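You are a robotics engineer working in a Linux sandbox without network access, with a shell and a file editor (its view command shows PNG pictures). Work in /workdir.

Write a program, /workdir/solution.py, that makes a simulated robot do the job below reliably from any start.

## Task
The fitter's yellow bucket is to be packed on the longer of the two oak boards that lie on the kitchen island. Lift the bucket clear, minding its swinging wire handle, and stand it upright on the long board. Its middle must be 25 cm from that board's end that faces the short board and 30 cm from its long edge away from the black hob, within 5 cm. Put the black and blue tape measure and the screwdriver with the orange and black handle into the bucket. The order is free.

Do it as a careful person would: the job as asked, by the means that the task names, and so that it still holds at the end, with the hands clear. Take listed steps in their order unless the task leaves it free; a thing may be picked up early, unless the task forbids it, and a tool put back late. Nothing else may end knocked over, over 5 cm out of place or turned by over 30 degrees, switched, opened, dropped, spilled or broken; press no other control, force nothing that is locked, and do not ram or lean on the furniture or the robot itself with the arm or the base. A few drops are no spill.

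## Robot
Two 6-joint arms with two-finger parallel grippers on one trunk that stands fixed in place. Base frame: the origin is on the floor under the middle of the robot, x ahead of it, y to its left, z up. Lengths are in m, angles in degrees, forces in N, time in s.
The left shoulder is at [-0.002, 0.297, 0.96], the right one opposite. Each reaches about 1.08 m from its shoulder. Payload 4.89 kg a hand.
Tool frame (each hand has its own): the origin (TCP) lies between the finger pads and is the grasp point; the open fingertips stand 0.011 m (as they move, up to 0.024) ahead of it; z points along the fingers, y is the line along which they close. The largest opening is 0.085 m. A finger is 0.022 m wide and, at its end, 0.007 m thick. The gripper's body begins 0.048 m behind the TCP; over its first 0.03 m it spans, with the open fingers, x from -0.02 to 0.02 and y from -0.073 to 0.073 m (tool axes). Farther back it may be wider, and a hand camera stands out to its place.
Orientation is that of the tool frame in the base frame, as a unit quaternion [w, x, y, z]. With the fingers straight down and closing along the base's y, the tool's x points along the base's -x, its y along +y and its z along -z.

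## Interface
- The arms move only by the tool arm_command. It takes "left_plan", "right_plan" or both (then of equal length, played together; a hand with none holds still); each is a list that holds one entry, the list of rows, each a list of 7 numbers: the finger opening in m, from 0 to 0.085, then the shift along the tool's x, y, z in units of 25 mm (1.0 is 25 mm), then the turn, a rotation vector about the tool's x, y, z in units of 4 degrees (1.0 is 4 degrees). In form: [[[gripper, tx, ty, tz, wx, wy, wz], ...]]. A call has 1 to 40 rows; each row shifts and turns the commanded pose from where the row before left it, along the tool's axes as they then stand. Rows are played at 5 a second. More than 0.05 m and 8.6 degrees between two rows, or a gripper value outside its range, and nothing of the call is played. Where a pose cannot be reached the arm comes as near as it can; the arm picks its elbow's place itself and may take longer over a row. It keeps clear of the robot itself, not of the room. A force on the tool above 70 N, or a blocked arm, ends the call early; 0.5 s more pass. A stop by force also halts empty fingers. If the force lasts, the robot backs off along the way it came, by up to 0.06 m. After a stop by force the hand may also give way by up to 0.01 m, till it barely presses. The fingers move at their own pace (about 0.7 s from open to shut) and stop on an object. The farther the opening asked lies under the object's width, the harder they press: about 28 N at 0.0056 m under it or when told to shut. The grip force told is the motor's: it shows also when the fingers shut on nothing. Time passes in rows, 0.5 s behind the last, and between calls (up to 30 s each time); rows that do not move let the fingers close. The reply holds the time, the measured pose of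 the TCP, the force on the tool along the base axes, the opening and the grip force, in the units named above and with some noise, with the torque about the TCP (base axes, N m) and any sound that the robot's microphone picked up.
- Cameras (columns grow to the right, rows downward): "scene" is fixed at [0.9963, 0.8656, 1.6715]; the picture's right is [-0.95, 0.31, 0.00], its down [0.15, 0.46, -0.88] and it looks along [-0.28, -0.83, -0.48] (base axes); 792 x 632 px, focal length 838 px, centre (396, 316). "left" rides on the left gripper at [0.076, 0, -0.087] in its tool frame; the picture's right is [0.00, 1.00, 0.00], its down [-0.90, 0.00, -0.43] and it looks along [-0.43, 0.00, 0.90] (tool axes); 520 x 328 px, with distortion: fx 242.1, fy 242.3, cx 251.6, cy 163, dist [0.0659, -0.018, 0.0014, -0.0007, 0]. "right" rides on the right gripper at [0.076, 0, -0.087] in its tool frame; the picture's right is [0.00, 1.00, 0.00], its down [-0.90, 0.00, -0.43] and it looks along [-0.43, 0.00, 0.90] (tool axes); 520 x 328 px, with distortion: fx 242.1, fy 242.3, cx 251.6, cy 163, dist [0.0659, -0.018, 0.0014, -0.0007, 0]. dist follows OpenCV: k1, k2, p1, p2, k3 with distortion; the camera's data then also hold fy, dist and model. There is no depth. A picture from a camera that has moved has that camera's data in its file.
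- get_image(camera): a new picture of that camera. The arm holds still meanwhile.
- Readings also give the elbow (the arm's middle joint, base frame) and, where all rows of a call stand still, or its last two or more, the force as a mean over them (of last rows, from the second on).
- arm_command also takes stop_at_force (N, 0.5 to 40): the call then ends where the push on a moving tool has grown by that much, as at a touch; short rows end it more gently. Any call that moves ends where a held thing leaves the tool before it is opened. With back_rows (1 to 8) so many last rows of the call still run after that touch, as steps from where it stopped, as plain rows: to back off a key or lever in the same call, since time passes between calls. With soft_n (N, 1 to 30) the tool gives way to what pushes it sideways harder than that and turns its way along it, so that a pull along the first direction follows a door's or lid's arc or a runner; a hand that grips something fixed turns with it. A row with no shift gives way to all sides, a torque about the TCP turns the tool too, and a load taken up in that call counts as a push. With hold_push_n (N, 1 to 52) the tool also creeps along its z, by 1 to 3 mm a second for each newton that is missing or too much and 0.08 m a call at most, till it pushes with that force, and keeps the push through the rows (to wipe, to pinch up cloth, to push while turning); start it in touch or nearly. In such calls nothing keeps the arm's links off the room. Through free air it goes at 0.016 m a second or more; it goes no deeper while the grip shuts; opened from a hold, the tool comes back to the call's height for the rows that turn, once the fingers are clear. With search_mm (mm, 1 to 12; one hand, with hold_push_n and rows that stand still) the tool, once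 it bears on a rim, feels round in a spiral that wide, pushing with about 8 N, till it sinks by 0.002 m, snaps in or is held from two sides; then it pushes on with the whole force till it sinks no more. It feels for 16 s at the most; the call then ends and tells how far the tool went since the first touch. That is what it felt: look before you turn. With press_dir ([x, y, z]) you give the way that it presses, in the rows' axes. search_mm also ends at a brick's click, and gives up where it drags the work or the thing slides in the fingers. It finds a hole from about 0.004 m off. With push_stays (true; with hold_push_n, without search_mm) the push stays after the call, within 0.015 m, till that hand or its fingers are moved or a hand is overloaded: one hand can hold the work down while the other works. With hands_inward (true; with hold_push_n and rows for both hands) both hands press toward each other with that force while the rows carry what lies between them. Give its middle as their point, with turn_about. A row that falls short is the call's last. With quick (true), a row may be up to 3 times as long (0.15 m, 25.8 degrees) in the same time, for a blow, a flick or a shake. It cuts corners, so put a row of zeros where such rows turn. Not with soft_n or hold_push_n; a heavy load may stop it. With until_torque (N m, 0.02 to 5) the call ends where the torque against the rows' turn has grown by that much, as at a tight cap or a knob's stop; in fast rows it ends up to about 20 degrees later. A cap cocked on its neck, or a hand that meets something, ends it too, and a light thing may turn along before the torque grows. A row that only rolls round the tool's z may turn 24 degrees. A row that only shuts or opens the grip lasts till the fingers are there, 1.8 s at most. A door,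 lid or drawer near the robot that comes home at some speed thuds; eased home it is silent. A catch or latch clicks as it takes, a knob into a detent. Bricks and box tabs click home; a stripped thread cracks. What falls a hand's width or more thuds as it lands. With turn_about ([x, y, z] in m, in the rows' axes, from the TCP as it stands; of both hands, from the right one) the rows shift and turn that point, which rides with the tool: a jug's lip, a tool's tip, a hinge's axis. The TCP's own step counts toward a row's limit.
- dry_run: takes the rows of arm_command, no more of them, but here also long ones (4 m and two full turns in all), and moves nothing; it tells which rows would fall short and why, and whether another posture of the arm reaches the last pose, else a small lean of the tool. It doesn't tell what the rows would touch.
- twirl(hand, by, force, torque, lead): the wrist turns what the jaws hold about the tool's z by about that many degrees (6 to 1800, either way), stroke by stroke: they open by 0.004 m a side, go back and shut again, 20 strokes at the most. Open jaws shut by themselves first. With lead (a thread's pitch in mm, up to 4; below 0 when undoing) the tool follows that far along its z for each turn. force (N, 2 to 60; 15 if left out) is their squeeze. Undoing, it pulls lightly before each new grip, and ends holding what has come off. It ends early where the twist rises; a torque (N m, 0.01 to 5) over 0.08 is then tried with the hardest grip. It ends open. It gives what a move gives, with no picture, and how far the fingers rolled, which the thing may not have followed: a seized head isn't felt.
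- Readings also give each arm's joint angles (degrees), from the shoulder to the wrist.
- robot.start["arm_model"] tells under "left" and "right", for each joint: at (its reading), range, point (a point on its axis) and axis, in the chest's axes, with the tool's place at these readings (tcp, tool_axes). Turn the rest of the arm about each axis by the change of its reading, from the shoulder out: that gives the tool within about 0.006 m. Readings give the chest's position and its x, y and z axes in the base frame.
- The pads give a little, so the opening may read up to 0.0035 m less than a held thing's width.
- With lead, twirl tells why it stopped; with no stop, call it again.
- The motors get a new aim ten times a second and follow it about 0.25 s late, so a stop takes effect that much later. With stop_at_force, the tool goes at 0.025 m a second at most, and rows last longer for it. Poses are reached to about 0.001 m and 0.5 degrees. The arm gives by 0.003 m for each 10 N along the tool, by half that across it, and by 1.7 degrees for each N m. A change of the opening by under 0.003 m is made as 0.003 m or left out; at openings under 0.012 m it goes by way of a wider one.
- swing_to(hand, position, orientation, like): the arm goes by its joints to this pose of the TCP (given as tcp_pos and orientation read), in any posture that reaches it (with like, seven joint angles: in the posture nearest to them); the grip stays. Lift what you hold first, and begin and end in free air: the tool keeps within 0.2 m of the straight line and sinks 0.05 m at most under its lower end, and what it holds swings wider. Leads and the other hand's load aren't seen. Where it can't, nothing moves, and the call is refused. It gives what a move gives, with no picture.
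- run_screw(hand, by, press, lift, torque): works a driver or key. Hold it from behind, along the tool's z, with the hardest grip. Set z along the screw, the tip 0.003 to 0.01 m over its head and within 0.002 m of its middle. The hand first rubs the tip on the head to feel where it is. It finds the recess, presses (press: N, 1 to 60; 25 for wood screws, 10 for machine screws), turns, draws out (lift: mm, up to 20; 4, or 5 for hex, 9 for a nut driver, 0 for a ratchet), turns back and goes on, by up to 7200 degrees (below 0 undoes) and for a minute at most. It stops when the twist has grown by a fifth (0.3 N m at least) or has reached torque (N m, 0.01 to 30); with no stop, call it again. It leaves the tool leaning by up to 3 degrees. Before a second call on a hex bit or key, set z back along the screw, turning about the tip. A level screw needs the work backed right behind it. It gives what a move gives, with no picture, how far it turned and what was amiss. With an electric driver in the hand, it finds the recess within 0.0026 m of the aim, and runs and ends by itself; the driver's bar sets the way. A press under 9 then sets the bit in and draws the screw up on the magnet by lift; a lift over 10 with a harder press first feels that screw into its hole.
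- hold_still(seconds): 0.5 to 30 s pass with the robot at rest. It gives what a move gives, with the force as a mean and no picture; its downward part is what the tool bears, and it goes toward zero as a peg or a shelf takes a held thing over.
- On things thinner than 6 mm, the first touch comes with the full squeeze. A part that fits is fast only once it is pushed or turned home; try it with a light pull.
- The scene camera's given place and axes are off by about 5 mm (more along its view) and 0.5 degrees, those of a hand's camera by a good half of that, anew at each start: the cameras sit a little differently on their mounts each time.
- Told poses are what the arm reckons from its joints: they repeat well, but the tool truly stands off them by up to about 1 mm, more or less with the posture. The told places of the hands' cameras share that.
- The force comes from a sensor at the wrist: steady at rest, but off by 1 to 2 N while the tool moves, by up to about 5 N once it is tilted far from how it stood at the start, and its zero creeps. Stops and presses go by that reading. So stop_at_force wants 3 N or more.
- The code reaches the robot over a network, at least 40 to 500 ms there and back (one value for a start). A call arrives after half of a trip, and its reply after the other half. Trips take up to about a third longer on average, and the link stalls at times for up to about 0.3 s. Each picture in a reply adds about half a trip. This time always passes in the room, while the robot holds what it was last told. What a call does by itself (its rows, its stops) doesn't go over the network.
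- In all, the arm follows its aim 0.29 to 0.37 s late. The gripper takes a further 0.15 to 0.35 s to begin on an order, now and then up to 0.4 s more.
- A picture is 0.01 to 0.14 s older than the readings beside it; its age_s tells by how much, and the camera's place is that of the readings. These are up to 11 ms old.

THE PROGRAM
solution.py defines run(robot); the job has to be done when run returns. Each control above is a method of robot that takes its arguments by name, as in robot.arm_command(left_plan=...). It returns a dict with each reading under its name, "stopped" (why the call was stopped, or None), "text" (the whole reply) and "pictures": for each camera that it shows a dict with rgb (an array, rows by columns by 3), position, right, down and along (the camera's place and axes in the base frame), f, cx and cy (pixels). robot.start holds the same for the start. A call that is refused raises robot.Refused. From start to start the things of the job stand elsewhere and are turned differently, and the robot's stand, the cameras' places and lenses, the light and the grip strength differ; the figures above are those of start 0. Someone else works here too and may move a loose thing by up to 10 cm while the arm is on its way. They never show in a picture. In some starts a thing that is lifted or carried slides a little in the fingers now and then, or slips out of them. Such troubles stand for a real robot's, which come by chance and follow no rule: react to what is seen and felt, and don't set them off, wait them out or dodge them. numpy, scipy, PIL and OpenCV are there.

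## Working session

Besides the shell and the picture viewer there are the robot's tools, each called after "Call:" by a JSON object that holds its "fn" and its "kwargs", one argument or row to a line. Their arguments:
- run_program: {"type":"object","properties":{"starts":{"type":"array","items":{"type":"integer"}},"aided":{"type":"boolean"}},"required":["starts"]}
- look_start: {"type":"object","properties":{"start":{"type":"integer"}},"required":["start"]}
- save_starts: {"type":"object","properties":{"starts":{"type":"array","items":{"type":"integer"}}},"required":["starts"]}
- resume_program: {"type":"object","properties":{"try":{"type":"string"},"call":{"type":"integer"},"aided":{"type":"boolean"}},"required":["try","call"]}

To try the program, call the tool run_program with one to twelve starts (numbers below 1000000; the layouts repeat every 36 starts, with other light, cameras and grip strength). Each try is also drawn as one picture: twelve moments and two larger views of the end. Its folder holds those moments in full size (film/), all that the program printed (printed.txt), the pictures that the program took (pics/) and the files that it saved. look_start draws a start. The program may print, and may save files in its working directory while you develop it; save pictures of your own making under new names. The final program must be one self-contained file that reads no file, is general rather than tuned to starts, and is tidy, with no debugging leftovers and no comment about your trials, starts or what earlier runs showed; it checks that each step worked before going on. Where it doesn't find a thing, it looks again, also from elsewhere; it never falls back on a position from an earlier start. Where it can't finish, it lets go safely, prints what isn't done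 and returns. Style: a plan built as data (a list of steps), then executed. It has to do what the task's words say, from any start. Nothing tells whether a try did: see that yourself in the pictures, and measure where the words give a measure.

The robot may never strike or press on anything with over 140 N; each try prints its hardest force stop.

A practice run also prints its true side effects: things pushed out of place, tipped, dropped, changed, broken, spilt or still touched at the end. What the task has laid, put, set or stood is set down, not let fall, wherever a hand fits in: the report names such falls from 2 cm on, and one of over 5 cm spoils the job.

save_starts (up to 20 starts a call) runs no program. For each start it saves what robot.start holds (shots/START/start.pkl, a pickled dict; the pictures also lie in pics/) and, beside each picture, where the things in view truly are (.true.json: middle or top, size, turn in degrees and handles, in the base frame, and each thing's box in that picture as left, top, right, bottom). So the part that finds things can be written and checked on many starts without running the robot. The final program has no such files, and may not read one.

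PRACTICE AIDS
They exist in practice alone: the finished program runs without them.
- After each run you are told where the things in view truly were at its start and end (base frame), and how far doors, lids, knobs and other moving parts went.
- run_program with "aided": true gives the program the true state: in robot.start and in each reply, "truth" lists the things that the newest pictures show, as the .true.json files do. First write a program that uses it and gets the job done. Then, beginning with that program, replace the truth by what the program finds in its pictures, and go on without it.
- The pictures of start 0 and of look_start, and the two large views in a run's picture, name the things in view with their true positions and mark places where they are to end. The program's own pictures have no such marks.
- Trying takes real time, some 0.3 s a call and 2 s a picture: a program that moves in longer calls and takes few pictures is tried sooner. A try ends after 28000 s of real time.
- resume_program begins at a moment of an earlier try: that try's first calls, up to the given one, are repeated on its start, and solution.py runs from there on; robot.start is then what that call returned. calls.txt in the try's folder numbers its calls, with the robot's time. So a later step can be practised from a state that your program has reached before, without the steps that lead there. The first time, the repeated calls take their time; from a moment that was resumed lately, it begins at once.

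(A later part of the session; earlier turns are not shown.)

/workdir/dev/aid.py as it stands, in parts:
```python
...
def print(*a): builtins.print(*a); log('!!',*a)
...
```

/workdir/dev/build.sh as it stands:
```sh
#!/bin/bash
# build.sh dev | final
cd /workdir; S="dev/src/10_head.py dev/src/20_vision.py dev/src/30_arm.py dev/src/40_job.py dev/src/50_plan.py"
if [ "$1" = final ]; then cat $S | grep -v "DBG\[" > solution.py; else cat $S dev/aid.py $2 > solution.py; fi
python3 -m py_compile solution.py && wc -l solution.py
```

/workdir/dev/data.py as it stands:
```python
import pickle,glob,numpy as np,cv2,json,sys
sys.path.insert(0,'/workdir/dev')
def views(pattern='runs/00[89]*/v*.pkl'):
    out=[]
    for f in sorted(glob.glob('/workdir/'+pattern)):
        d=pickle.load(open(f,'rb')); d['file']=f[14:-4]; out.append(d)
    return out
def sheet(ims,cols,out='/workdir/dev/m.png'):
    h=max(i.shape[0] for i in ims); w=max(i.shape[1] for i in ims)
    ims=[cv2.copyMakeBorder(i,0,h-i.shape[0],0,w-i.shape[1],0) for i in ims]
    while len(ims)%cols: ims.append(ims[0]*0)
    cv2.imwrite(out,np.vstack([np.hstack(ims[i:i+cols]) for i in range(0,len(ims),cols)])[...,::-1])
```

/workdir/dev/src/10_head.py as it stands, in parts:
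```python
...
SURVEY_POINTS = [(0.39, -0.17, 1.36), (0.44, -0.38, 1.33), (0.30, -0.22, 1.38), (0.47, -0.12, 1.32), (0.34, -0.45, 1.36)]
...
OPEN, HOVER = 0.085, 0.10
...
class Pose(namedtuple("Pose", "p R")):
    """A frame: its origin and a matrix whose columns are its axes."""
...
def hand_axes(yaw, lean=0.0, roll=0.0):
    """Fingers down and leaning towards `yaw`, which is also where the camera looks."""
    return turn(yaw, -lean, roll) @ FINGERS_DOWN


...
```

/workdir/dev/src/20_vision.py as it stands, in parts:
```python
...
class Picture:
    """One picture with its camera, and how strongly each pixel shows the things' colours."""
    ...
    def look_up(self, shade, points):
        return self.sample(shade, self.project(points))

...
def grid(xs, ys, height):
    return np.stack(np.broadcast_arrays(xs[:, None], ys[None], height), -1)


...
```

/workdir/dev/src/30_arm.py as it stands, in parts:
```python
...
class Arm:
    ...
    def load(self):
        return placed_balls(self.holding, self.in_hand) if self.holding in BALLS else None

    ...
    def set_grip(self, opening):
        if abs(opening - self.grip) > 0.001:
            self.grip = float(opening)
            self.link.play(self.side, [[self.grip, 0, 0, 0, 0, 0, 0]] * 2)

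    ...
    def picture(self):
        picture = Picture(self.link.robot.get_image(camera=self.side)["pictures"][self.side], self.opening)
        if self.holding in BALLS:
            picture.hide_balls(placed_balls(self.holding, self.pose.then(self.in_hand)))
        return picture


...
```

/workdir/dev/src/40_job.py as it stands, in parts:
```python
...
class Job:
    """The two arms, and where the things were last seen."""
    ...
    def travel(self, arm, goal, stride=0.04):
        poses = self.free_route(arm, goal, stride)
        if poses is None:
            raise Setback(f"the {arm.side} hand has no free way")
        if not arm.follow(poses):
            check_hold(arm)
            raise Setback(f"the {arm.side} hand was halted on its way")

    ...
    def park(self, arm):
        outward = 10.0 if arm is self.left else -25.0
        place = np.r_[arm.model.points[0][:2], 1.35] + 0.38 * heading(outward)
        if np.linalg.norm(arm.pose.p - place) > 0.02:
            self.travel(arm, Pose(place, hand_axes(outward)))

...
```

```bash
cd /workdir && cat dev/src/30_arm.py
```

```text
# ---------------------------------------------------------------- the arms

class Kinematics:
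    """One arm's joints, from the model that the robot tells; works on many poses at once."""

    JOINTS = [0, 1, 3, 4, 5, 6]
    LEAST_ELBOW, LIMIT_MARGIN = 10.0, 4.0

    def __init__(self, start, side):
        model = start["arm_model"][side]
        chest = Pose(np.array(start["chest position"]), np.array(start["chest axes"]).T)
        self.rest = np.radians(model["at"])[self.JOINTS]
        limits = np.array(model["range"])[self.JOINTS] + [self.LIMIT_MARGIN, -self.LIMIT_MARGIN]
        limits[2, 0] = self.LEAST_ELBOW
        self.low, self.high = np.radians(limits).T
        self.points = chest.place(np.array(model["point"])[self.JOINTS])
        axes = np.array(model["axis"])[self.JOINTS] @ chest.R.T
        self.axes = axes / np.linalg.norm(axes, axis=1, keepdims=True)
        self.tool = chest.then(Pose(np.array(model["tcp"]), np.array(model["tool_axes"]).T))

    def forward(self, q):
        """The tool's origins and axes, and a point on each joint's axis with that axis."""
        R, shift = np.tile(np.eye(3), (len(q), 1, 1)), np.zeros((len(q), 3))
        points, axes = [], []
        for point, axis, angle in zip(self.points, self.axes, (q - self.rest).T):
            points.append(R @ point + shift)
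            axes.append(R @ axis)
            R = R @ Rotation.from_rotvec(angle[:, None] * axis).as_matrix()
            shift = points[-1] - R @ point
        return R @ self.tool.p + shift, R @ self.tool.R, np.stack(points, 1), np.stack(axes, 1)

    def solve(self, poses):
        """Joint angles for the poses, in the posture of the start, and which poses they reach."""
        goal_p, goal_R = np.array([p for p, _ in poses]), np.array([R for _, R in poses])
        q = np.tile(self.rest, (len(poses), 1))
        for _ in range(16):
            p, R, points, axes = self.forward(q)
            error = np.c_[goal_p - p, 0.3 * (goal_R[:, :, 2] - R[:, :, 2])]
            J = np.concatenate([np.cross(axes, p[:, None] - points),
                                0.3 * np.cross(axes, R[:, None, :, 2])], 2)[:, :5]
            step = np.linalg.solve(J @ J.transpose(0, 2, 1) + 2e-5 * np.eye(5), J @ error[..., None])[..., 0]
            step /= np.maximum(1.0, np.abs(step).max(1, keepdims=True) / 0.4)
            q[:, :5] = np.clip(q[:, :5] + step, self.low[:5], self.high[:5])
        roll = np.arctan2((np.cross(R[:, :, 0], goal_R[:, :, 0]) * axes[:, 5]).sum(1),
                          (R[:, :, 0] * goal_R[:, :, 0]).sum(1))
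        q[:, 5] = np.radians(wrap(np.degrees(q[:, 5] + roll)))
        return q, (np.linalg.norm(error, axis=1) < 0.001) & (self.low[5] < q[:, 5]) & (q[:, 5] < self.high[5])

    def balls(self, q, opening, load=None):
        """The arm from the elbow on, the hand and its load, as balls (x, y, z, radius)."""
        p, R, points, axes = self.forward(q)
        elbow, wrist1, wrist2 = points[:, 2], points[:, 3], points[:, 4]
        wrist3 = wrist2 + axes[:, 4] * ((p - wrist2) * axes[:, 4]).sum(1, keepdims=True)
        links = [(elbow, wrist1, 0.0, 20), (wrist1, wrist2, -0.16, 8), (wrist2, wrist3, -0.2, 7),
                 (wrist3, p - 0.1 * R[:, :, 2], 0.0, 7)]
        centres = [a + t * (b - a) for a, b, first, count in links for t in np.linspace(first, 1, count)]
        radii = [0.04] * len(centres)
        hand = [[0.081, 0, -0.097, 0.03], [0, 0, -0.065, 0.022]]
        for side in (-1, 1):
            hand += [[0, side * 0.03, -0.068, 0.02], [0, side * (0.048 + 0.13 * opening), -0.066, 0.014],
                     [0, side * (0.017 + opening / 2), -0.022, 0.015],
                     [0, side * (0.001 + opening / 2), fingertip(opening) - 0.010, 0.010]]
        for ball in hand + ([] if load is None else list(load)):
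            centres.append(p + R @ np.array(ball[:3]))
            radii.append(ball[3])
        return np.stack(centres, 1), np.array(radii)


def interpolate(start, end, stride, long_way):
    """Poses along a straight line, eased at both ends, yawing the short or the long way round."""
    change = end.R @ start.R.T
    yaw = np.degrees(np.arctan2(change[1, 0] - change[0, 1], change[0, 0] + change[1, 1]))
    if long_way:
        yaw -= np.copysign(360.0, yaw)
    tilt = Rotation.from_matrix(start.R.T @ turn(-yaw) @ end.R).as_rotvec()
    swing = abs(yaw) + np.degrees(np.linalg.norm(tilt))
    count = int(np.ceil(1.5 * max(np.linalg.norm(end.p - start.p) / stride, swing / min(8.0, 250 * stride), 0.1)))
    t = np.arange(1, count + 1) / count
    return [Pose(start.p + s * (end.p - start.p), turn(s * yaw) @ start.R @ Rotation.from_rotvec(s * tilt).as_matrix())
            for s in t * t * (3 - 2 * t)]


class Arm:
    """Moves one hand and keeps track of what it holds."""

    def __init__(self, link, side):
        self.link, self.side = link, side
        self.model = Kinematics(link.robot.start, side)
        self.grip = min(OPEN, self.opening)
        self.holding = self.in_hand = self.held_width = None

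    def reading(self, name):
        return self.link.state[f"{self.side}_{name}"]

    @property
    def pose(self):
        w, x, y, z = self.reading("orientation")
        return Pose(np.array(self.reading("tcp_pos")), Rotation.from_quat([x, y, z, w]).as_matrix())

    @property
    def opening(self):
        return self.reading("opening")

    @property
    def load(self):
        return placed_balls(self.holding, self.in_hand) if self.holding in BALLS else None

    @property
    def still_holds(self):
        if self.holding == BUCKET:
            return self.opening > 0.004
        return self.holding is not None and self.opening > 0.6 * self.held_width

    def bearing_to(self, point):
        return bearing(point - self.model.points[0])

    def reaches(self, poses):
        return self.model.solve(poses)[1]

    def route(self, stops, stride=0.04, start=None):
        """The poses and joint angles of a way through the stops, or None if the arm cannot follow it."""
        here, poses, angles = start or self.pose, [], []
        for stop in stops:
            for long_way in (False, True):
                leg = interpolate(here, stop, stride, long_way)
                q, reached = self.model.solve([here] + leg)
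                if reached[1 + len(leg) // 3:].all() and np.abs(np.diff(q, axis=0)).max() < np.radians(40):
                    break
            else:
                return None
            here, poses, angles = stop, poses + leg, angles + list(q[1:])
        return poses, np.array(angles)

    def follow(self, poses, touch=None):
        """Play the poses; with `touch`, stop at a push of that many newtons.  True if all were played."""
        rows, here = [], self.pose
        for pose in poses:
            step = here.inverse().then(pose)
            rotation = Rotation.from_matrix(step.R).as_rotvec(degrees=True)
            rows.append([self.grip, *(step.p / 0.025).tolist(), *(rotation / 4.0).tolist()])
            here = pose
        options = {} if touch is None else {"stop_at_force": touch}
        return not any(self.link.play(self.side, rows[i:i + 40], **options) for i in range(0, len(rows), 40))

    def move(self, *stops, stride=0.04, touch=None):
        """Go straight from stop to stop.  True unless something halted the hand."""
        route = self.route(stops, stride)
        if route is None:
            raise Setback(f"the {self.side} hand cannot reach that far")
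        return self.follow(route[0], touch)

    def draw_back(self, distance):
        """Draw the fingers off what they have touched, as far as the arm's reach allows."""
        here = self.pose
        for share, way in product((1.0, 0.75, 0.5, 0.25), (here.backed, here.raised)):
            if self.route([way(share * distance)], 0.02):
                self.move(way(share * distance), stride=0.02)
                return

    def lower(self, pose, touch):
        """Go down to the pose, the last of the way gently, unless something is touched before."""
        if self.move(pose.raised(0.02), stride=0.008, touch=touch + 1):
            self.move(pose.raised(-0.003), stride=0.003, touch=touch)

        if abs(opening - self.grip) > 0.001:
            self.grip = float(opening)
            self.link.play(self.side, [[self.grip, 0, 0, 0, 0, 0, 0]] * 2)

    def let_go(self, opening):
        self.set_grip(min(OPEN, opening))
        self.holding = self.in_hand = self.held_width = None

    def force(self):
        """The force on the hand at rest."""
        self.link.state = self.link.robot.hold_still(seconds=0.5)
        return np.array(self.reading("contact_force"))

    def picture(self):
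        picture = Picture(self.link.robot.get_image(camera=self.side)["pictures"][self.side], self.opening)
        if self.holding in BALLS:
            picture.hide_balls(placed_balls(self.holding, self.pose.then(self.in_hand)))
        return picture


class Link:
    """The calls to the robot and its newest readings."""

    def __init__(self, robot):
        self.robot, self.state = robot, robot.start

    def play(self, side, rows, **options):
        """Play rows on one hand; returns why they were stopped, or None."""
        self.state = self.robot.arm_command(**{f"{side}_plan": [rows]}, **options)
        return self.state["stopped"]
```

```bash
cd /workdir && cat dev/src/40_job.py
```

```text
# ---------------------------------------------------------------- what is known of the worktop

def bucket_gap(bucket, centres, radii):
    """How far balls are from the bucket's wall and from its handle."""
    r, z = flat_distance(centres, bucket.p) - FOOT_RADIUS, centres[..., 2] - bucket.p[2]
    run = np.array([WALL_RADIUS - FOOT_RADIUS, BUCKET_HEIGHT - 0.005])
    t = np.clip((r * run[0] + z * run[1]) / (run @ run), 0, 1)
    wall = np.hypot(r - t * run[0], z - t * run[1]) - 0.005
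    wire = np.hypot(r + FOOT_RADIUS - WIRE_RADIUS, z - WIRE_HEIGHT + 0.003) - 0.011
    return np.minimum(wall, wire) - radii


def balls_gap(balls, centres, radii):
    return (np.linalg.norm(centres[..., None, :] - balls[:, :3], axis=-1) - balls[:, 3]).min(-1) - radii


class Job:
    """The two arms, and where the things were last seen."""

    def __init__(self, robot):
        link = Link(robot)
        self.left, self.right = Arm(link, "left"), Arm(link, "right")
        self.board = None
        self.overviews = []
        self.board_felt = False
        self.bucket = None
        self.handle_side = None   # 1 if the wire rests on the spout's side, -1 if opposite it
        self.tools = {}           # the poses of the tools outside the bucket
        self.packed = {}          # the poses of those inside it, in the bucket's frame

    @property
    def floor(self):
        return self.board.corner[2]

    def other(self, arm):
        return self.right if arm is self.left else self.left

    def nearer_arm(self, point):
        return self.left if point[1] > 0.08 else self.right

    def clearance(self, arm, q, opening=None, ignore=(), with_load=True):
        """For each set of joint angles, how near the arm and its load come to the things."""
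        centres, radii = arm.model.balls(q, arm.opening if opening is None else opening,
                                         arm.load if with_load else None)
        gaps = [np.ones(centres.shape[:2])]
        if self.board and "board" not in ignore:
            gaps.append(centres[..., 2] - radii - self.floor)
        if self.bucket:
            gaps.append(bucket_gap(self.bucket, centres, radii))
        for name, pose in self.tools.items():
            if name not in ignore and name != arm.holding:
                gaps.append(balls_gap(placed_balls(name, pose), centres, radii))
        return np.min(gaps, axis=(0, 2))

    def free_route(self, arm, goal, stride=0.04):
        """The simplest way to the goal that keeps clear of everything, or None."""
        here = arm.pose
        options = [[goal]]
        for rise in (0.0, 0.05, 0.12, 0.2, 0.27):
            top = max(here.p[2], goal.p[2]) + rise
            options.append([here.raised(top - here.p[2]), goal.raised(top - goal.p[2]), goal])
        for radius, height in ((0.68, 1.24), (0.6, 1.27), (0.45, 1.32)):
            high = [Pose(np.r_[arm.model.points[0][:2], height] + radius * heading(arm.bearing_to(end.p)), end.R)
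                    for end in (here, goal)]
            options += [[high[0], goal], [high[1], goal], high + [goal], [here.raised(0.1)] + high + [goal]]
        for stops in options:
            stops = [b for a, b in zip([here] + stops, stops)
                     if b is goal or np.linalg.norm(a.p - b.p) > 0.002 or angle_between(a.R, b.R) > 1]
            route = arm.route(stops, stride)
            if route:
                gaps = self.clearance(arm, route[1])
                if gaps.min() > min(0.025, gaps[0] - 0.002, gaps[-1] - 0.002):
                    return route[0]
        return None

    def travel(self, arm, goal, stride=0.04):
        poses = self.free_route(arm, goal, stride)
        if poses is None:
            raise Setback(f"the {arm.side} hand has no free way")
        if not arm.follow(poses):
            check_hold(arm)
            raise Setback(f"the {arm.side} hand was halted on its way")

    def view(self, arm, target, distance, slant, swing=0.0):
        """A picture of the target from that far, the line of sight slanted away from the arm; or None."""
        self.park(self.other(arm))
        yaw = arm.bearing_to(target) + swing
        poses = []
        for extra, farther in product(range(0, 40, 5), (0.0, 0.06)):
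            R = hand_axes(yaw, slant + extra - 16.0)
            sight = turn(yaw, 90.0 - slant - extra)[:, 0]
            poses.append(Pose(target - (distance + farther) * sight - R @ CAMERA_PLACE, R))
        q, reached = arm.model.solve(poses)
        usable = reached & (self.clearance(arm, q, OPEN) > 0.03)
        for pose in [pose for pose, ok in zip(poses, usable) if ok][:4]:
            if self.free_route(arm, pose):
                self.travel(arm, pose)
                if not arm.holding:
                    arm.set_grip(OPEN)
                return arm.picture()
        return None

    def park(self, arm):
        outward = 10.0 if arm is self.left else -25.0
        place = np.r_[arm.model.points[0][:2], 1.35] + 0.38 * heading(outward)
        if np.linalg.norm(arm.pose.p - place) > 0.02:
            self.travel(arm, Pose(place, hand_axes(outward)))

    def loading_place(self):
        """The spot on the long board, well in the right hand's reach, that the left hand still gets to."""
        feet = [self.board.at(*place) for place in LOADING_PLACES]
        pinches = [pinch_pose(foot, self.left.bearing_to(foot) + 210.0).raised(0.07) for foot in feet]
        return next((foot for foot, ok in zip(feet, self.left.reaches(pinches)) if ok), feet[-1])


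def check_hold(arm):
    if arm.holding and not arm.still_holds:
        raise Setback(f"the {arm.holding} has slipped out of the {arm.side} hand")


# ---------------------------------------------------------------- looking and feeling

def locate_board(job):
    """Find the long board in pairs of pictures from the right hand."""
    job.park(job.left)
    pictures = []
    for point in SURVEY_POINTS:
        job.travel(job.right, Pose(np.array(point), hand_axes(0.0)))
        job.right.set_grip(OPEN)
        pictures = pictures[-1:] + [job.right.picture()]
        height = worktop_height(*pictures) if len(pictures) == 2 else None
        job.board = find_board(pictures, height) if height else None
        if job.board:
            job.overviews = pictures
            return
    raise Setback("the boards are not to be seen")


def feel_board(job):
    """Touch the long board lightly at a free spot to learn its exact height."""
    arm = job.right
    job.park(job.left)
    for place in TOUCH_PLACES:
        spot = job.board.at(*place)
        pose = Pose(spot + fingertip(OPEN) * UP, hand_axes(arm.bearing_to(spot)))
        q, reached = arm.model.solve([pose])
        if not reached[0] or job.clearance(arm, q, OPEN, ignore=("board",))[0] < 0.05:
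            continue
        job.travel(arm, pose.raised(HOVER))
        arm.set_grip(OPEN)
        touched = not arm.move(pose.raised(0.015), stride=0.008, touch=4)
        touched = touched or not arm.move(pose.raised(-0.025), stride=0.003, touch=4)
        rise = arm.pose.p[2] - pose.p[2]
        arm.draw_back(HOVER)
        board = find_board(job.overviews, job.floor + rise) if touched and abs(rise) < 0.02 else None
        if board:
            job.board, job.board_felt, job.bucket = board, True, job.bucket.raised(rise)
            job.tools = {name: tool.raised(rise) for name, tool in job.tools.items()}
            return
    job.board = None
    raise Setback("the board is not at the height at which it was seen")


def spot_bucket(job, picture):
    """Update the bucket's pose from a picture that shows its mouth; False if it shows none."""
    axes = job.bucket.R if job.bucket else np.eye(3)
    fit = fit_bucket(picture, job.bucket) if job.bucket else Fit(None, 0.0, 0.0)
    if fit.support < 0.72 or fit.seen < 0.12:
        fit = fit_bucket(picture, Pose(search_bucket(picture, job.floor), axes))
        if fit.support < 0.72 or fit.seen < 0.3:
            return False
    yaw = spout_yaw(picture, fit.pose.p)
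    if yaw is not None:
        fit = fit_bucket(picture, Pose(fit.pose.p, turn(yaw)))
        wire = {side: wire_shows(picture, fit.pose, side) for side in (-1, 1)}
        if abs(wire[1] - wire[-1]) > 0.12:
            job.handle_side = max(wire, key=wire.get)
    job.bucket = fit.pose
    return True


def locate_bucket(job, arm=None):
    """Look for the bucket where it was, then along the boards, till its place and its handle's side are known."""
    for place in ([None] if job.bucket else []) + LOOKING_PLACES[BUCKET]:
        target = job.bucket.p if place is None else job.board.at(*place)
        for swing in (0.0, -30.0, 30.0):
            picture = job.view(arm or job.nearer_arm(target), target + 0.2 * UP, 0.42, 35.0, swing)
            if picture and spot_bucket(job, picture):
                target = job.bucket.p
                if job.handle_side:
                    return
    raise Setback("no upright bucket is to be seen")


def spot_tool(job, name, picture):
    """Update a tool's pose from a picture that shows it on the boards; False if it does not."""
    def on_boards(point):
        return -0.04 < job.board.measure(point)[0] < BOARD_DEPTH and flat_distance(point, job.bucket.p) > FOOT_RADIUS

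    pose = find_tool(picture, name, job.floor, on_boards, job.tools.get(name))
    if pose:
        job.tools[name] = pose
        job.packed.pop(name, None)
    return pose is not None


def look_into_bucket(job, names):
    """Look for these tools on the bucket's floor; returns those that are seen there."""
    seen = []
    for swing in (0.0, -35.0, 35.0):
        picture = job.view(job.nearer_arm(job.bucket.p), job.bucket.p, 0.43, 9.0, swing)
        if not picture or not spot_bucket(job, picture):
            locate_bucket(job)
            continue
        picture.free &= picture.within(picture.project(job.bucket.place(ring(WALL_RADIUS - 0.004, BUCKET_HEIGHT))))
        for name in set(names) - set(seen):
            room = 0.045 if name == DRIVER else FOOT_RADIUS
            guess = job.bucket.then(job.packed[name]) if name in job.packed else None
            pose = find_tool(picture, name, job.floor + 0.008, lambda p: flat_distance(p, job.bucket.p) < room, guess)
            if pose:
                job.packed[name] = job.bucket.inverse().then(pose)
                job.tools.pop(name, None)
                seen.append(name)
        if len(seen) == len(names):
            break
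    return seen


def locate_tool(job, name):
    """Look for a tool where it was, in the bucket and along the boards; forget its place if it is nowhere."""
    def looks(targets, swings):
        return any(picture and spot_tool(job, name, picture) for picture in (
            job.view(job.nearer_arm(target), target, 0.42, 15.0, swing) for swing, target in product(swings, targets)))

    last = [job.tools[name].p] if name in job.tools else []
    places = [job.board.at(*place) for place in LOOKING_PLACES[name]]
    if not (looks(last, (0.0,)) or looks(places[:1], (0.0,)) or look_into_bucket(job, [name])
            or looks(last, (-45.0, 45.0)) or looks(places[1:], (0.0,)) or looks(places, (-45.0,))):
        job.tools.pop(name, None)


def locate_tools(job):
    """Find both tools, from the first pictures if they show them."""
    for name in (TAPE, DRIVER):
        known = name in job.packed and look_into_bucket(job, [name])
        if not known and not job.board_felt:
            known = any(spot_tool(job, name, picture) for picture in job.overviews)
        if not known:
            locate_tool(job, name)


# ---------------------------------------------------------------- handling the tools

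def grasp_poses(name, tool, board_height, lean):
    """Ways to take a tool, the best first, and its width between the fingers.

    `lean` is the wished lean of the fingers towards the tool's x axis.
    """
    if name == DRIVER:
        width, spot, tip_height, roll_cost = 0.031, tool.place([DRIVER_GRIP, 0, 0]), 0.004, 0.6
    elif stands(tool):
        width, spot, tip_height, roll_cost = TAPE_SIZE[1], tool.p, 0.032, 3.0
    else:
        width, spot, tip_height, roll_cost = TAPE_SIZE[2], tool.p, 0.005, 3.0
    found = []
    for flip, pitch, roll in product((0, 180), range(-30, 31, 5), range(-30, 31, 5)):
        R = turn(tool.yaw, 0, roll) @ turn(0, -pitch) @ turn(flip) @ FINGERS_DOWN
        corner = 0.011 * abs(R[2, 0]) + (width / 2 + 0.007) * abs(R[2, 1])
        depth = (spot[2] - board_height - tip_height - corner) / -R[2, 2]
        tcp = spot + (depth - fingertip(width)) * R[:, 2]
        if name == TAPE or depth > 0.003:
            found.append((abs(pitch - lean) + roll_cost * abs(roll) + flip / 12, Pose(tcp, R)))
    return [pose for _, pose in sorted(found, key=lambda item: item[0])], width


def choose_grasp(job, name, lean=0.0):
    """The best grasp that the right hand reaches without touching anything else, and the tool's width in it."""
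    poses, width = grasp_poses(name, job.tools[name], job.floor, lean)
    usable = np.ones(len(poses), bool)
    for stage in ([pose.raised(0.06) for pose in poses], [pose.backed(HOVER) for pose in poses], poses):
        q, reached = job.right.model.solve(stage)
        usable &= reached & (np.abs(q[:, 5]) < np.radians(158))
        usable &= job.clearance(job.right, q, OPEN, ignore=(name, "board")) > 0.006
    return poses[int(np.argmax(usable))] if usable.any() else None, width


def same_place(name, before, after):
    period = 360.0 if name == DRIVER else 180.0
    turned = abs((after.yaw - before.yaw + period / 2) % period - period / 2)
    return flat_distance(before.p, after.p) < 0.012 and (turned < 10 or name == TAPE and not stands(after))


def squared(name, in_hand):
    """A tool's pose in the hand once the fingers have lined it up between them."""
    across = in_hand.R[1] * [0, 1, 1]
    if name == TAPE:
        across = np.where(np.abs(across) == np.abs(across).max(), across, 0.0)
    axis = np.cross(in_hand.R @ across / np.linalg.norm(across), [0, 1, 0])
    return Pose(in_hand.p * [1, 0, 1], Rotation.from_rotvec(axis).as_matrix() @ in_hand.R)


def pick_up(job, name, lean):
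    """Take a tool with the right hand and lift it a little, looking at each stage whether it has been moved."""
    arm = job.right
    for _ in range(7):
        if name not in job.tools:
            raise Setback(f"the {name} no longer lies on the boards")
        grasp, width = choose_grasp(job, name, lean)
        if grasp is None:
            raise Setback(f"the {name} lies where the hand cannot take it")
        job.park(job.left)
        job.travel(arm, grasp.backed(HOVER))
        arm.set_grip(OPEN)
        if not spot_tool(job, name, arm.picture()):
            locate_tool(job, name)
            continue
        grasp, width = choose_grasp(job, name, lean)
        if (grasp is None or np.linalg.norm(grasp.backed(HOVER).p - arm.pose.p) > 0.025
                or angle_between(grasp.R, arm.pose.R) > 15):
            continue
        aimed = job.tools[name]
        arrived = arm.move(grasp.backed(0.07), grasp, stride=0.01, touch=5)
        if arrived and spot_tool(job, name, arm.picture()) and same_place(name, aimed, job.tools[name]):
            arm.set_grip(0.0)
            if abs(arm.opening - width) < 0.3 * width:
                arm.holding, arm.held_width = name, arm.opening
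                arm.in_hand = squared(name, arm.pose.inverse().then(job.tools[name]))
                lifted = arm.move(arm.pose.raised(0.05), stride=0.015)
                check_hold(arm)
                if not lifted:
                    raise Setback(f"the {name} did not come up with the hand")
                return
            arm.set_grip(OPEN)
        arm.draw_back(np.linalg.norm(grasp.backed(HOVER).p - arm.pose.p))
    raise Setback(f"the {name} could not be taken")


def lay_down(job, name):
    """Lay the held tool at a free spot out of the bucket's way, pointing away from the arm."""
    arm, lying = job.right, job.tools[name]
    for place, off, flip in product(ASIDE[name], (0, 20, -20, 40, -40, 60, -60), (0,) if name == DRIVER else (0, 180)):
        spot = job.board.at(*place)
        laid = Pose(np.r_[spot[:2], lying.p[2]], turn(arm.bearing_to(spot) + off + flip - lying.yaw) @ lying.R)
        down = laid.then(arm.in_hand.inverse())
        q, reached = arm.model.solve([down, down.backed(0.07)])
        if (reached.all() and job.clearance(arm, q, OPEN, ignore=("board",)).min() > 0.05
                and job.free_route(arm, down.raised(0.05), 0.03)):
            break
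    else:
        raise Setback(f"there is no place to lay the {name}")
    job.travel(arm, down.raised(0.05), 0.03)
    check_hold(arm)
    arm.lower(down, 4)
    check_hold(arm)
    if arm.pose.p[2] > down.p[2] + 0.02:
        arm.move(down.raised(0.08), stride=0.015)
        raise Setback(f"something lies where the {name} was to be laid")
    job.tools[name] = laid
    arm.let_go(OPEN)
    arm.draw_back(HOVER)


def lay_aside(job, name):
    pick_up(job, name, 0.0)
    lay_down(job, name)
    if not spot_tool(job, name, job.right.picture()):
        locate_tool(job, name)


def fits(job, name, pose):
    balls = placed_balls(name, pose)
    gaps = [bucket_gap(job.bucket, balls[:, :3], balls[:, 3])]
    gaps += [balls_gap(placed_balls(other, job.bucket.then(there)), balls[:, :3], balls[:, 3])
             for other, there in job.packed.items()]
    return np.min(gaps) > 0.008


def resting_poses(job, name, held):
    """Poses of a tool that touches the bucket's floor, each with how far it would still settle."""
    middle, found = job.bucket.p, []
    roll = np.degrees(np.arctan2(held.R[2, 1], held.R[2, 2]))
    if name == DRIVER:
        for yaw, pitch, side in product(range(0, 360, 15), (6, 10, 14, 18), (-14, -7, 0, 7, 14)):
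            found.append((Pose(middle, turn(yaw, pitch, roll + side)), 0.0015 * (pitch - 6) + 0.0001 * abs(side)))
    else:
        for where, out, yaw, pitch in product(range(0, 360, 15), (0.03, 0.04, 0.05), range(0, 360, 15), (-8, 0, 8)):
            found.append((Pose(middle + out * heading(where), turn(yaw, pitch, 90 * round(roll / 90))),
                          0.0004 * abs(pitch)))
    found = [(pose.raised(middle[2] + BUCKET_FLOOR - underside(name, pose)), settle) for pose, settle in found]
    return [(pose, settle) for pose, settle in found if name == DRIVER or fits(job, name, pose)]


def way_into_bucket(job, arm, name):
    """Three poses that take the held tool from above the rim to the bucket's floor."""
    options = resting_poses(job, name, arm.pose.then(arm.in_hand))
    hands = [pose.then(arm.in_hand.inverse()) for pose, _ in options]
    reached = arm.reaches(hands) if hands else []
    options = [(hand.raised(short), settle + 2 * short) for hand, (_, settle), ok in zip(hands, options, reached)
               if ok for short in (0.0, 0.004, 0.008, 0.013, 0.02, 0.03)]
    if options:
        q, reached = arm.model.solve([hand for hand, _ in options])
        gaps = job.clearance(arm, q, arm.opening + 0.015, ignore=("board",), with_load=False)
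        costs = np.array([cost for _, cost in options]) - 0.7 * np.minimum(gaps, 0.018)
        rim = job.bucket.p[2] + BUCKET_HEIGHT
        for index in [i for i in np.argsort(costs) if reached[i] and gaps[i] > 0.009][:25]:
            bottom = options[index][0]
            inside = bottom.raised(rim - 0.06 - bottom.p[2])
            lean = Rotation.from_rotvec(np.cross(bottom.R[:, 2], -UP))
            for upright in (0.0, 0.4, 0.8, 1.2):
                above = Pose(bottom.p, (lean ** upright).as_matrix() @ bottom.R)
                above = above.raised(rim + 0.025 - underside(name, above.then(arm.in_hand)))
                route = arm.route([inside, bottom], 0.02, start=above) if arm.reaches([above])[0] else None
                if route and job.clearance(arm, route[1], ignore=("board",), with_load=False).min() > 0.008:
                    return above, inside, bottom
    raise Setback(f"the hand finds no way into the bucket with the {name}")


def lower_into_bucket(job, name):
    """One try at setting the held tool on the bucket's floor; the hand ends above the rim."""
    arm, aimed = job.right, job.bucket
    way = way_into_bucket(job, arm, name)
    job.travel(arm, way[0], 0.03)
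    check_hold(arm)
    if not spot_bucket(job, arm.picture()):
        locate_bucket(job, arm)
    if flat_distance(job.bucket.p, aimed.p) > 0.012 or np.linalg.norm(arm.pose.p - way[0].p) > 0.01:
        return
    above, inside, bottom = (Pose(pose.p + job.bucket.p - aimed.p, pose.R) for pose in way)
    if arm.move(inside, stride=0.008, touch=5):
        arm.lower(bottom, 4)
    if arm.still_holds and arm.pose.p[2] < bottom.p[2] + 0.02:
        job.packed[name] = job.bucket.inverse().then(arm.pose.then(arm.in_hand))
        del job.tools[name]
        arm.let_go(arm.opening + 0.013)
    arm.move(*([inside] if arm.pose.p[2] < inside.p[2] else []), above, stride=0.02)
    check_hold(arm)


def pack(job, name):
    """Take a tool, set it down on the bucket's floor and see that it lies there."""
    if name not in job.tools:
        raise Setback(f"the {name} no longer lies on the boards")
    tool = job.tools[name]
    pick_up(job, name, -12.0 if name == DRIVER else -15.0 * np.sign(tool.R[:, 0] @ heading(job.right.bearing_to(tool.p))))
    for _ in range(4):
        lower_into_bucket(job, name)
        if not job.right.holding:
            break
    else:
        raise Setback(f"the {name} did not get down into the bucket")
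    if not look_into_bucket(job, [name]):
        raise Setback(f"the {name} is not to be seen in the bucket")


# ---------------------------------------------------------------- handling the bucket

def pinch_pose(foot, direction):
    """The hand astride the bucket's wall, on the side of it that faces `direction`."""
    tcp = foot + PINCH_RADIUS * heading(direction) + (BUCKET_HEIGHT - PINCH_DEPTH) * UP
    return Pose(tcp, turn(direction, PINCH_LEAN) @ hand_axes(-90.0))


def choose_carry(job, place):
    """Pinches at the bucket and at the place, and the arm for them; they keep off the handle, ears and spout."""
    best = None
    for arm in (job.left, job.right):
        facing = [arm.bearing_to(foot) + 180.0 for foot in (job.bucket.p, place)]
        options = []
        for sector, swing in product((140, 150, 130, 120, 160, 40, 30, 50, 60, 20), range(-60, 61, 10)):
            start = job.bucket.yaw - job.handle_side * sector
            cost = abs(wrap(start - facing[0])) / 3 + min(abs(sector - 140), abs(sector - 40))
            if arm is job.left:
                cost += abs(wrap(start + swing - facing[1] - 30.0))
            else:
                cost += abs(wrap(start + swing - facing[1])) / 3 + abs(swing) / 2
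            options.append((cost, pinch_pose(job.bucket.p, start), pinch_pose(place, start + swing)))
        usable = np.all([arm.reaches([option[end].raised(LIFT_HEIGHT) for option in options]) for end in (1, 2)], 0)
        for option, ok in zip(options, usable):
            if ok and (best is None or option[0] < best[0]):
                best = (*option, arm)
    if best is None:
        raise Setback("neither hand reaches both the bucket and its place")
    return best[1:]


def over_pinch(arm, pinch):
    """The pose from which the fingers go down astride the wall, leaning more where the reach asks it."""
    poses = [Pose(pinch.backed(PINCH_HOVER).p, pinch.R @ turn(0, 0, lean)) for lean in (0, 6, 12, 18)]
    return poses[int(np.argmax(arm.reaches(poses)))]


def take_bucket(job, place):
    """Pinch the bucket's wall, deep enough that it hangs level; returns the arm and its poses here and there."""
    for _ in range(5):
        pinch, end, arm = choose_carry(job, place)
        job.park(job.other(arm))
        job.travel(arm, over_pinch(arm, pinch))
        arm.set_grip(OPEN)
        aimed = job.bucket
        if spot_bucket(job, arm.picture()) and flat_distance(aimed.p, job.bucket.p) < 0.018:
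            job.bucket = Pose((aimed.p + job.bucket.p) / 2, aimed.R)
            pinch = Pose(pinch.p + job.bucket.p - aimed.p, pinch.R)
            arm.set_grip(PINCH_OPENING)
            if (arm.move(pinch.backed(0.04), pinch, stride=0.008, touch=6)
                    and mean_of_seen(mouth_contrast(arm.picture(), job.bucket.p, 180)) > 0.055):
                arm.set_grip(0.0)
                if 0.004 < arm.opening < 0.021:
                    arm.holding = BUCKET
                    return arm, pinch, end
                arm.set_grip(PINCH_OPENING)
            arm.move(over_pinch(arm, pinch), stride=0.015)
        locate_bucket(job, arm)
    raise Setback("the bucket could not be taken")


def set_bucket_down(job, arm):
    """Lower the bucket where it hangs until it stands flat, and draw the fingers off it."""
    direction = bearing(arm.pose.R[:, 1] * np.sign(arm.pose.R[:, 1] @ (arm.pose.p - job.bucket.p)))
    job.bucket = Pose(np.r_[arm.pose.p[:2], job.floor] - PINCH_RADIUS * heading(direction), job.bucket.R)
    pinch = pinch_pose(job.bucket.p, direction)
    for _ in range(4):
        if not arm.still_holds or arm.move(pinch.raised(-0.002), stride=0.004, touch=10):
            break
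        if arm.pose.p[2] < pinch.p[2] + 0.004 or arm.force()[2] > 8.0:
            break
    arm.let_go(PINCH_OPENING)
    arm.move(over_pinch(arm, pinch), stride=0.015)


def carry_bucket(job, place):
    """Lift the bucket clear, carry it low over the boards and stand it at the place."""
    if tools_in_the_way(job, place):
        raise Setback("a tool lies in the bucket's way")
    arm, pinch, end = take_bucket(job, place)
    hanging = pinch.inverse().then(job.bucket)
    lifted = arm.move(pinch.raised(LIFT_HEIGHT), stride=0.01)
    check_hold(arm)
    if not lifted or arm.force()[2] > -2.0:
        raise Setback("the bucket did not come up with the hand")
    carried = arm.move(end.raised(CARRY_HEIGHT), stride=0.022)
    hung = arm.pose.then(hanging)
    job.bucket = Pose(np.r_[hung.p[:2], job.floor], turn(hung.yaw))
    check_hold(arm)
    if not carried:
        raise Setback("the bucket was halted on its way")
    set_bucket_down(job, arm)
    locate_bucket(job)
    if flat_distance(job.bucket.p, place) > GOAL_SLACK:
        raise Setback("the bucket does not stand where it was to")


def tools_in_the_way(job, place, start=None):
    """The tools that lie on or by the bucket's way to the place."""
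    start = job.bucket.p if start is None else start
    ahead = start + 0.04 * (place - start) / (np.linalg.norm(place - start) + 1e-9)
    return [name for name, pose in job.tools.items()
            if min(distance_to_way(ball[:3], ahead, place) - ball[3] for ball in placed_balls(name, pose)) < FOOT_RADIUS + 0.015]
```

```bash
cd /workdir && cat dev/src/50_plan.py; cat dev/show.py
```

```text
# ---------------------------------------------------------------- the plan

Step = namedtuple("Step", "words action arguments")


def free_hands(job):
    """Set down whatever a hand still holds, and note where a thing that slipped must have fallen."""
    for arm in (job.left, job.right):
        name = arm.holding
        if name == BUCKET:
            set_bucket_down(job, arm)
        elif name and arm.still_holds:
            lay_down(job, name)
        elif name:
            lying = job.tools[name]
            job.tools[name] = Pose(np.r_[arm.pose.then(arm.in_hand).p[:2], lying.p[2]], lying.R)
            arm.let_go(arm.grip)


def inspect(job):
    """See the tools in the bucket and the bucket at its place."""
    for name in set(job.packed) - set(look_into_bucket(job, list(job.packed))):
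        locate_tool(job, name)
    if shortcomings(job):
        raise Setback("the job is not yet as asked")


def park_hands(job):
    for arm in sorted((job.left, job.right), key=lambda arm: -arm.pose.p[0]):
        job.park(arm)


def shortcomings(job):
    faults = [f"the {name} is not in the bucket" for name in (TAPE, DRIVER) if name not in job.packed]
    if not (job.board and job.bucket and flat_distance(job.bucket.p, job.board.at(*GOAL)) <= GOAL_SLACK + 0.01):
        faults.append("the bucket does not stand at its place on the long board")
    return faults


def survey_plan(job):
    """The steps that find out how things stand."""
    plan = [Step("free the hands", free_hands, ())]
    if not job.board:
        plan.append(Step("find the boards", locate_board, ()))
    plan += [Step("find the bucket", locate_bucket, ()), Step("find the tools", locate_tools, ())]
    if not job.board_felt:
        plan.append(Step("feel the board's height", feel_board, ()))
    return plan


def work_plan(job):
    """The steps that are left to do, as things stand."""
    plan, stand = [], job.bucket.p
    loading, goal = job.loading_place(), job.board.at(*GOAL)
    if any(choose_grasp(job, name)[0] is None and flat_distance(pose.p, stand) < 0.3 for name, pose in job.tools.items()):
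        free = [place for place in (job.board.at(*place) for place in WAITING_PLACES) if not tools_in_the_way(job, place)]
        if free:
            stand = max(free, key=lambda place: min(flat_distance(pose.p, place) for pose in job.tools.values()))
            plan.append(Step("lift the bucket away from the tools", carry_bucket, (stand,)))
    if job.tools and flat_distance(stand, loading) > 0.035:
        for name in (TAPE, DRIVER):
            if name in job.tools and flat_distance(job.tools[name].p, job.board.at(*ASIDE[name][0])) > 0.05:
                plan.append(Step(f"lay the {name} aside", lay_aside, (name,)))
        stand = loading
        plan.append(Step("lift the bucket to the long board's near corner", carry_bucket, (loading,)))
    plan += [Step(f"put the {name} into the bucket", pack, (name,)) for name in (DRIVER, TAPE) if name in job.tools]
    if flat_distance(stand, goal) > GOAL_SLACK:
        plan.append(Step("lift the bucket to its place", carry_bucket, (goal,)))
    return plan + [Step("look the job over", inspect, ())]


def execute(job, plan):
    """Do the steps in their order; False as soon as one does not work out."""
    for step in plan:
        try:
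            step.action(job, *step.arguments)
        except (Setback, job.right.link.robot.Refused) as trouble:
            print(f"Could not {step.words}: {trouble}.")
            return False
    return True


def run(robot):
    job = Job(robot)
    for _ in range(ROUNDS):
        if execute(job, survey_plan(job)) and execute(job, work_plan(job)):
            break
    for step in (Step("free the hands", free_hands, ()), Step("draw the hands back", park_hands, ())):
        execute(job, [step])
    faults = shortcomings(job)
    print("Not done: " + "; ".join(faults) + "." if faults else "The packed bucket stands at its place.")
import sys,re
# compact view of a run's log: only the things that changed;  -q hides the uneventful lines
last={}; q='-q' in sys.argv
for l in open(sys.argv[1]+'/log.txt'):
    l=l.rstrip()
    m=re.match(r"\s+pic (\d+) (\w+) (\[.*?\]) (\{.*\})",l)
    if m:
        T=eval(m[4]); ch={k:v for k,v in T.items() if last.get(k)!=v}; last.update(T)
        if ch: print(' pic',m[1],m[3].split("'")[1],*[f'{k}{v[0]} {v[1]} t{v[2]}' for k,v in ch.items()])
    elif q and l.startswith('  t') and 'stopped' not in l: continue
    elif q and l.startswith('   see') and not re.search(r'None|False|err (\d\d+mm|\d+mm \d\d+deg)|lying|board',l): continue
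    else: print(re.sub(r' +',' ',l.replace("'stop_at_force': ",''))[:170])
```

```bash
cd /workdir && cat dev/v.py; ls runs; python3 dev/show.py runs/010_start11 | head -40
```

```text
import sys; sys.path.insert(0,'/workdir/dev')
from data import *
DBG={}
exec(open('/workdir/dev/src/10_head.py').read()); exec(open('/workdir/dev/src/20_vision.py').read())
def draw(p,parts,poses,base=None):
    im=np.clip(p.rgb if base is None else np.dstack([base]*3),0,255).astype(np.uint8).copy()
    for pose,c in zip(poses,((255,0,255),(0,120,255),(0,255,0))):
        if pose is None: continue
        for u in p.project(outline(p,parts,pose)[0]):
            if np.abs(u).max()<2000: cv2.circle(im,tuple(np.round(u).astype(int).tolist()),1,c,-1)
    return im
def label(im,s): cv2.putText(im,s,(2,12),0,0.45,(255,0,255)); return im
002_start1
003_start0
004_start1
005_start1
006_start2
007_start0
008_start0
009_start1
009_start10
009_start11
009_start12
009_start14
009_start2
009_start4
009_start5
009_start8
010_start1
010_start11
== free the hands 0.0
== find the boards 0.0
 pic 0 locate_board bucket[0.8, 0.34, 1.036] 0.0 t0 tape m[0.801, -0.034, 0.937] -69.0 t1 cross [0.611, -0.006, 0.919] -75.0 t0
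 see board [0.5154 0.0733 0.89 ] 0.5 (np.float32(0.47924697), np.float32(0.16129489)) (np.float64(0.2622671127319336), np.float64(0.1732946236928304)) [ 0.4 8.3 -14. ]
== find the bucket 7.4
 see 2 bucket False False None False
 see 3 bucket [0.81 0.335 0.89 ] 0 None err 11mm 0deg
 see 4 bucket [0.794 0.334 0.89 ] 0 None err 8mm 0deg
 see 5 bucket [0.789 0.321 0.89 ] 0 None err 22mm 0deg
 see 6 bucket [0.808 0.338 0.89 ] 4 None err 8mm 4deg
 see 7 bucket [0.794 0.335 0.89 ] 4 None err 8mm 4deg
 see 8 bucket False False None False
 see 9 bucket False False None False
 see 10 bucket False False None False
!! Could not find the bucket: no upright bucket is to be seen.
== free the hands 49.5
== find the bucket 49.5
 see 11 bucket False False None False
 see 12 bucket [0.808 0.337 0.89 ] 2 None err 8mm 2deg
 see 13 bucket [0.794 0.334 0.89 ] 2 None err 9mm 2deg
 see 14 bucket False False None False
 see 15 bucket [0.81 0.335 0.89 ] 2 None err 11mm 2deg
 see 16 bucket [0.793 0.334 0.89 ] 2 None err 9mm 2deg
 see 17 bucket [0.788 0.32 0.89 ] 2 None err 23mm 2deg
 see 18 bucket [0.808 0.337 0.89 ] 4 None err 9mm 4deg
 see 19 bucket [0.793 0.334 0.89 ] 4 None err 9mm 4deg
 see 20 bucket False False None False
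 see 21 bucket False False None False
 see 22 bucket False False None False
!! Could not find the bucket: no upright bucket is to be seen.
== free the hands 99.2
== find the bucket 99.2
 see 23 bucket False False None False
 see 24 bucket [0.808 0.338 0.89 ] 0 None err 8mm 0deg
 see 25 bucket [0.793 0.335 0.89 ] 0 None err 9mm 0deg
 see 26 bucket False False None False
 see 27 bucket [0.81 0.335 0.89 ] 0 None err 11mm 0deg
 see 28 bucket [0.794 0.334 0.89 ] 0 None err 8mm 0deg
 see 29 bucket [0.789 0.321 0.89 ] 0 None err 22mm 0deg
 see 30 bucket [0.808 0.337 0.89 ] 4 -1 err 8mm 4deg
```

```bash
cd /workdir && cat dev/data.py; cat > dev/t_height.py <<'E'
exec(open('/workdir/dev/v.py').read())
import glob,pickle
def curve(first,second,xs,ys):
    heights, matches = np.arange(0.80, 0.98, 0.004), []
    for height in heights:
        points = grid(xs,ys, height)
        a, b = (np.stack(np.gradient(picture.look_up(picture.darkness, points))) for picture in (first, second))
        a, b = (np.where(np.isfinite(a + b), np.tanh(slope / 0.03), 0.0) for slope in (a, b))
        matches.append((a * b).sum() / (np.sqrt((a * a).sum() * (b * b).sum()) + 1e-6))
    return heights,np.array(matches)
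for d in sorted(glob.glob('runs/010*')+glob.glob('runs/009*')+glob.glob('runs/008*')):
    vs=[pickle.load(open(f,'rb')) for f in sorted(glob.glob(d+'/v00[0-3].pkl'))]
    vs=[v for v in vs if v['cam']=='right' and 'locate_board' in v['who']][:2]
    if len(vs)<2: print(d,'-'); continue
    ps=[Picture(v['pic'],v['opening']) for v in vs]
    h,m=curve(*ps,np.arange(0.35, 1.1, 0.005), np.arange(-0.5, 0.4, 0.005))
    pk=[i for i in range(1,len(m)-1) if m[i]>m[i-1] and m[i]>=m[i+1] and m[i]>0.6*m.max()]
    print(d,[(round(h[i],3),round(float(m[i]),2)) for i in pk])
    if d.endswith('010_start11'): print(np.c_[h,m].round(3).T); cv2.imwrite('tmp.png',np.hstack([v['pic']['rgb'][...,::-1] for v in vs]))
E
python3 dev/t_height.py
```

```text
import pickle,glob,numpy as np,cv2,json,sys
sys.path.insert(0,'/workdir/dev')
def views(pattern='runs/00[89]*/v*.pkl'):
    out=[]
    for f in sorted(glob.glob('/workdir/'+pattern)):
        d=pickle.load(open(f,'rb')); d['file']=f[14:-4]; out.append(d)
    return out
def sheet(ims,cols,out='/workdir/dev/m.png'):
    h=max(i.shape[0] for i in ims); w=max(i.shape[1] for i in ims)
    ims=[cv2.copyMakeBorder(i,0,h-i.shape[0],0,w-i.shape[1],0) for i in ims]
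    while len(ims)%cols: ims.append(ims[0]*0)
    cv2.imwrite(out,np.vstack([np.hstack(ims[i:i+cols]) for i in range(0,len(ims),cols)])[...,::-1])
runs/008_start0 -
runs/009_start1 -
runs/009_start10 -
runs/009_start11 -
runs/009_start12 -
runs/009_start14 -
runs/009_start2 -
runs/009_start4 -
runs/009_start5 -
runs/009_start8 -
runs/010_start1 [(np.float64(0.904), 0.39)]
runs/010_start11 [(np.float64(0.892), 0.48)]
[[0.8   0.804 0.808 0.812 0.816 0.82  0.824 0.828 0.832 0.836 0.84  0.844
  0.848 0.852 0.856 0.86  0.864 0.868 0.872 0.876 0.88  0.884 0.888 0.892
  0.896 0.9   0.904 0.908 0.912 0.916 0.92  0.924 0.928 0.932 0.936 0.94
  0.944 0.948 0.952 0.956 0.96  0.964 0.968 0.972 0.976]
 [0.191 0.201 0.21  0.216 0.218 0.223 0.234 0.25  0.263 0.272 0.281 0.295
  0.316 0.336 0.353 0.363 0.385 0.403 0.424 0.438 0.454 0.464 0.472 0.481
  0.476 0.471 0.46  0.449 0.436 0.422 0.41  0.395 0.376 0.352 0.337 0.322
  0.304 0.284 0.265 0.247 0.239 0.226 0.216 0.207 0.198]]
```

View /workdir/tmp.png

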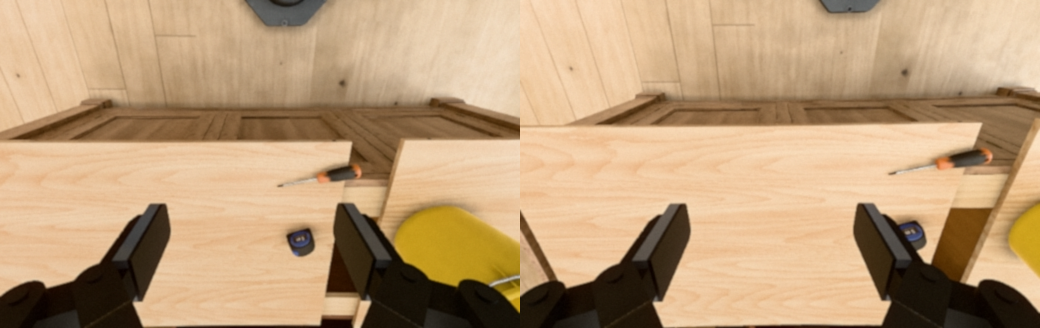

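```bash
cd /workdir && cat > dev/x_survey.py <<'E'

def locate_board(job):
    job.park(job.left)
    for point in SURVEY_POINTS:
        job.travel(job.right, Pose(np.array(point), hand_axes(0.0)))
        job.right.set_grip(OPEN)
        job.right.picture()
def run(robot):
    locate_board(Job(robot))
E
dev/build.sh dev dev/x_survey.py
```

```text
1404 solution.py
```

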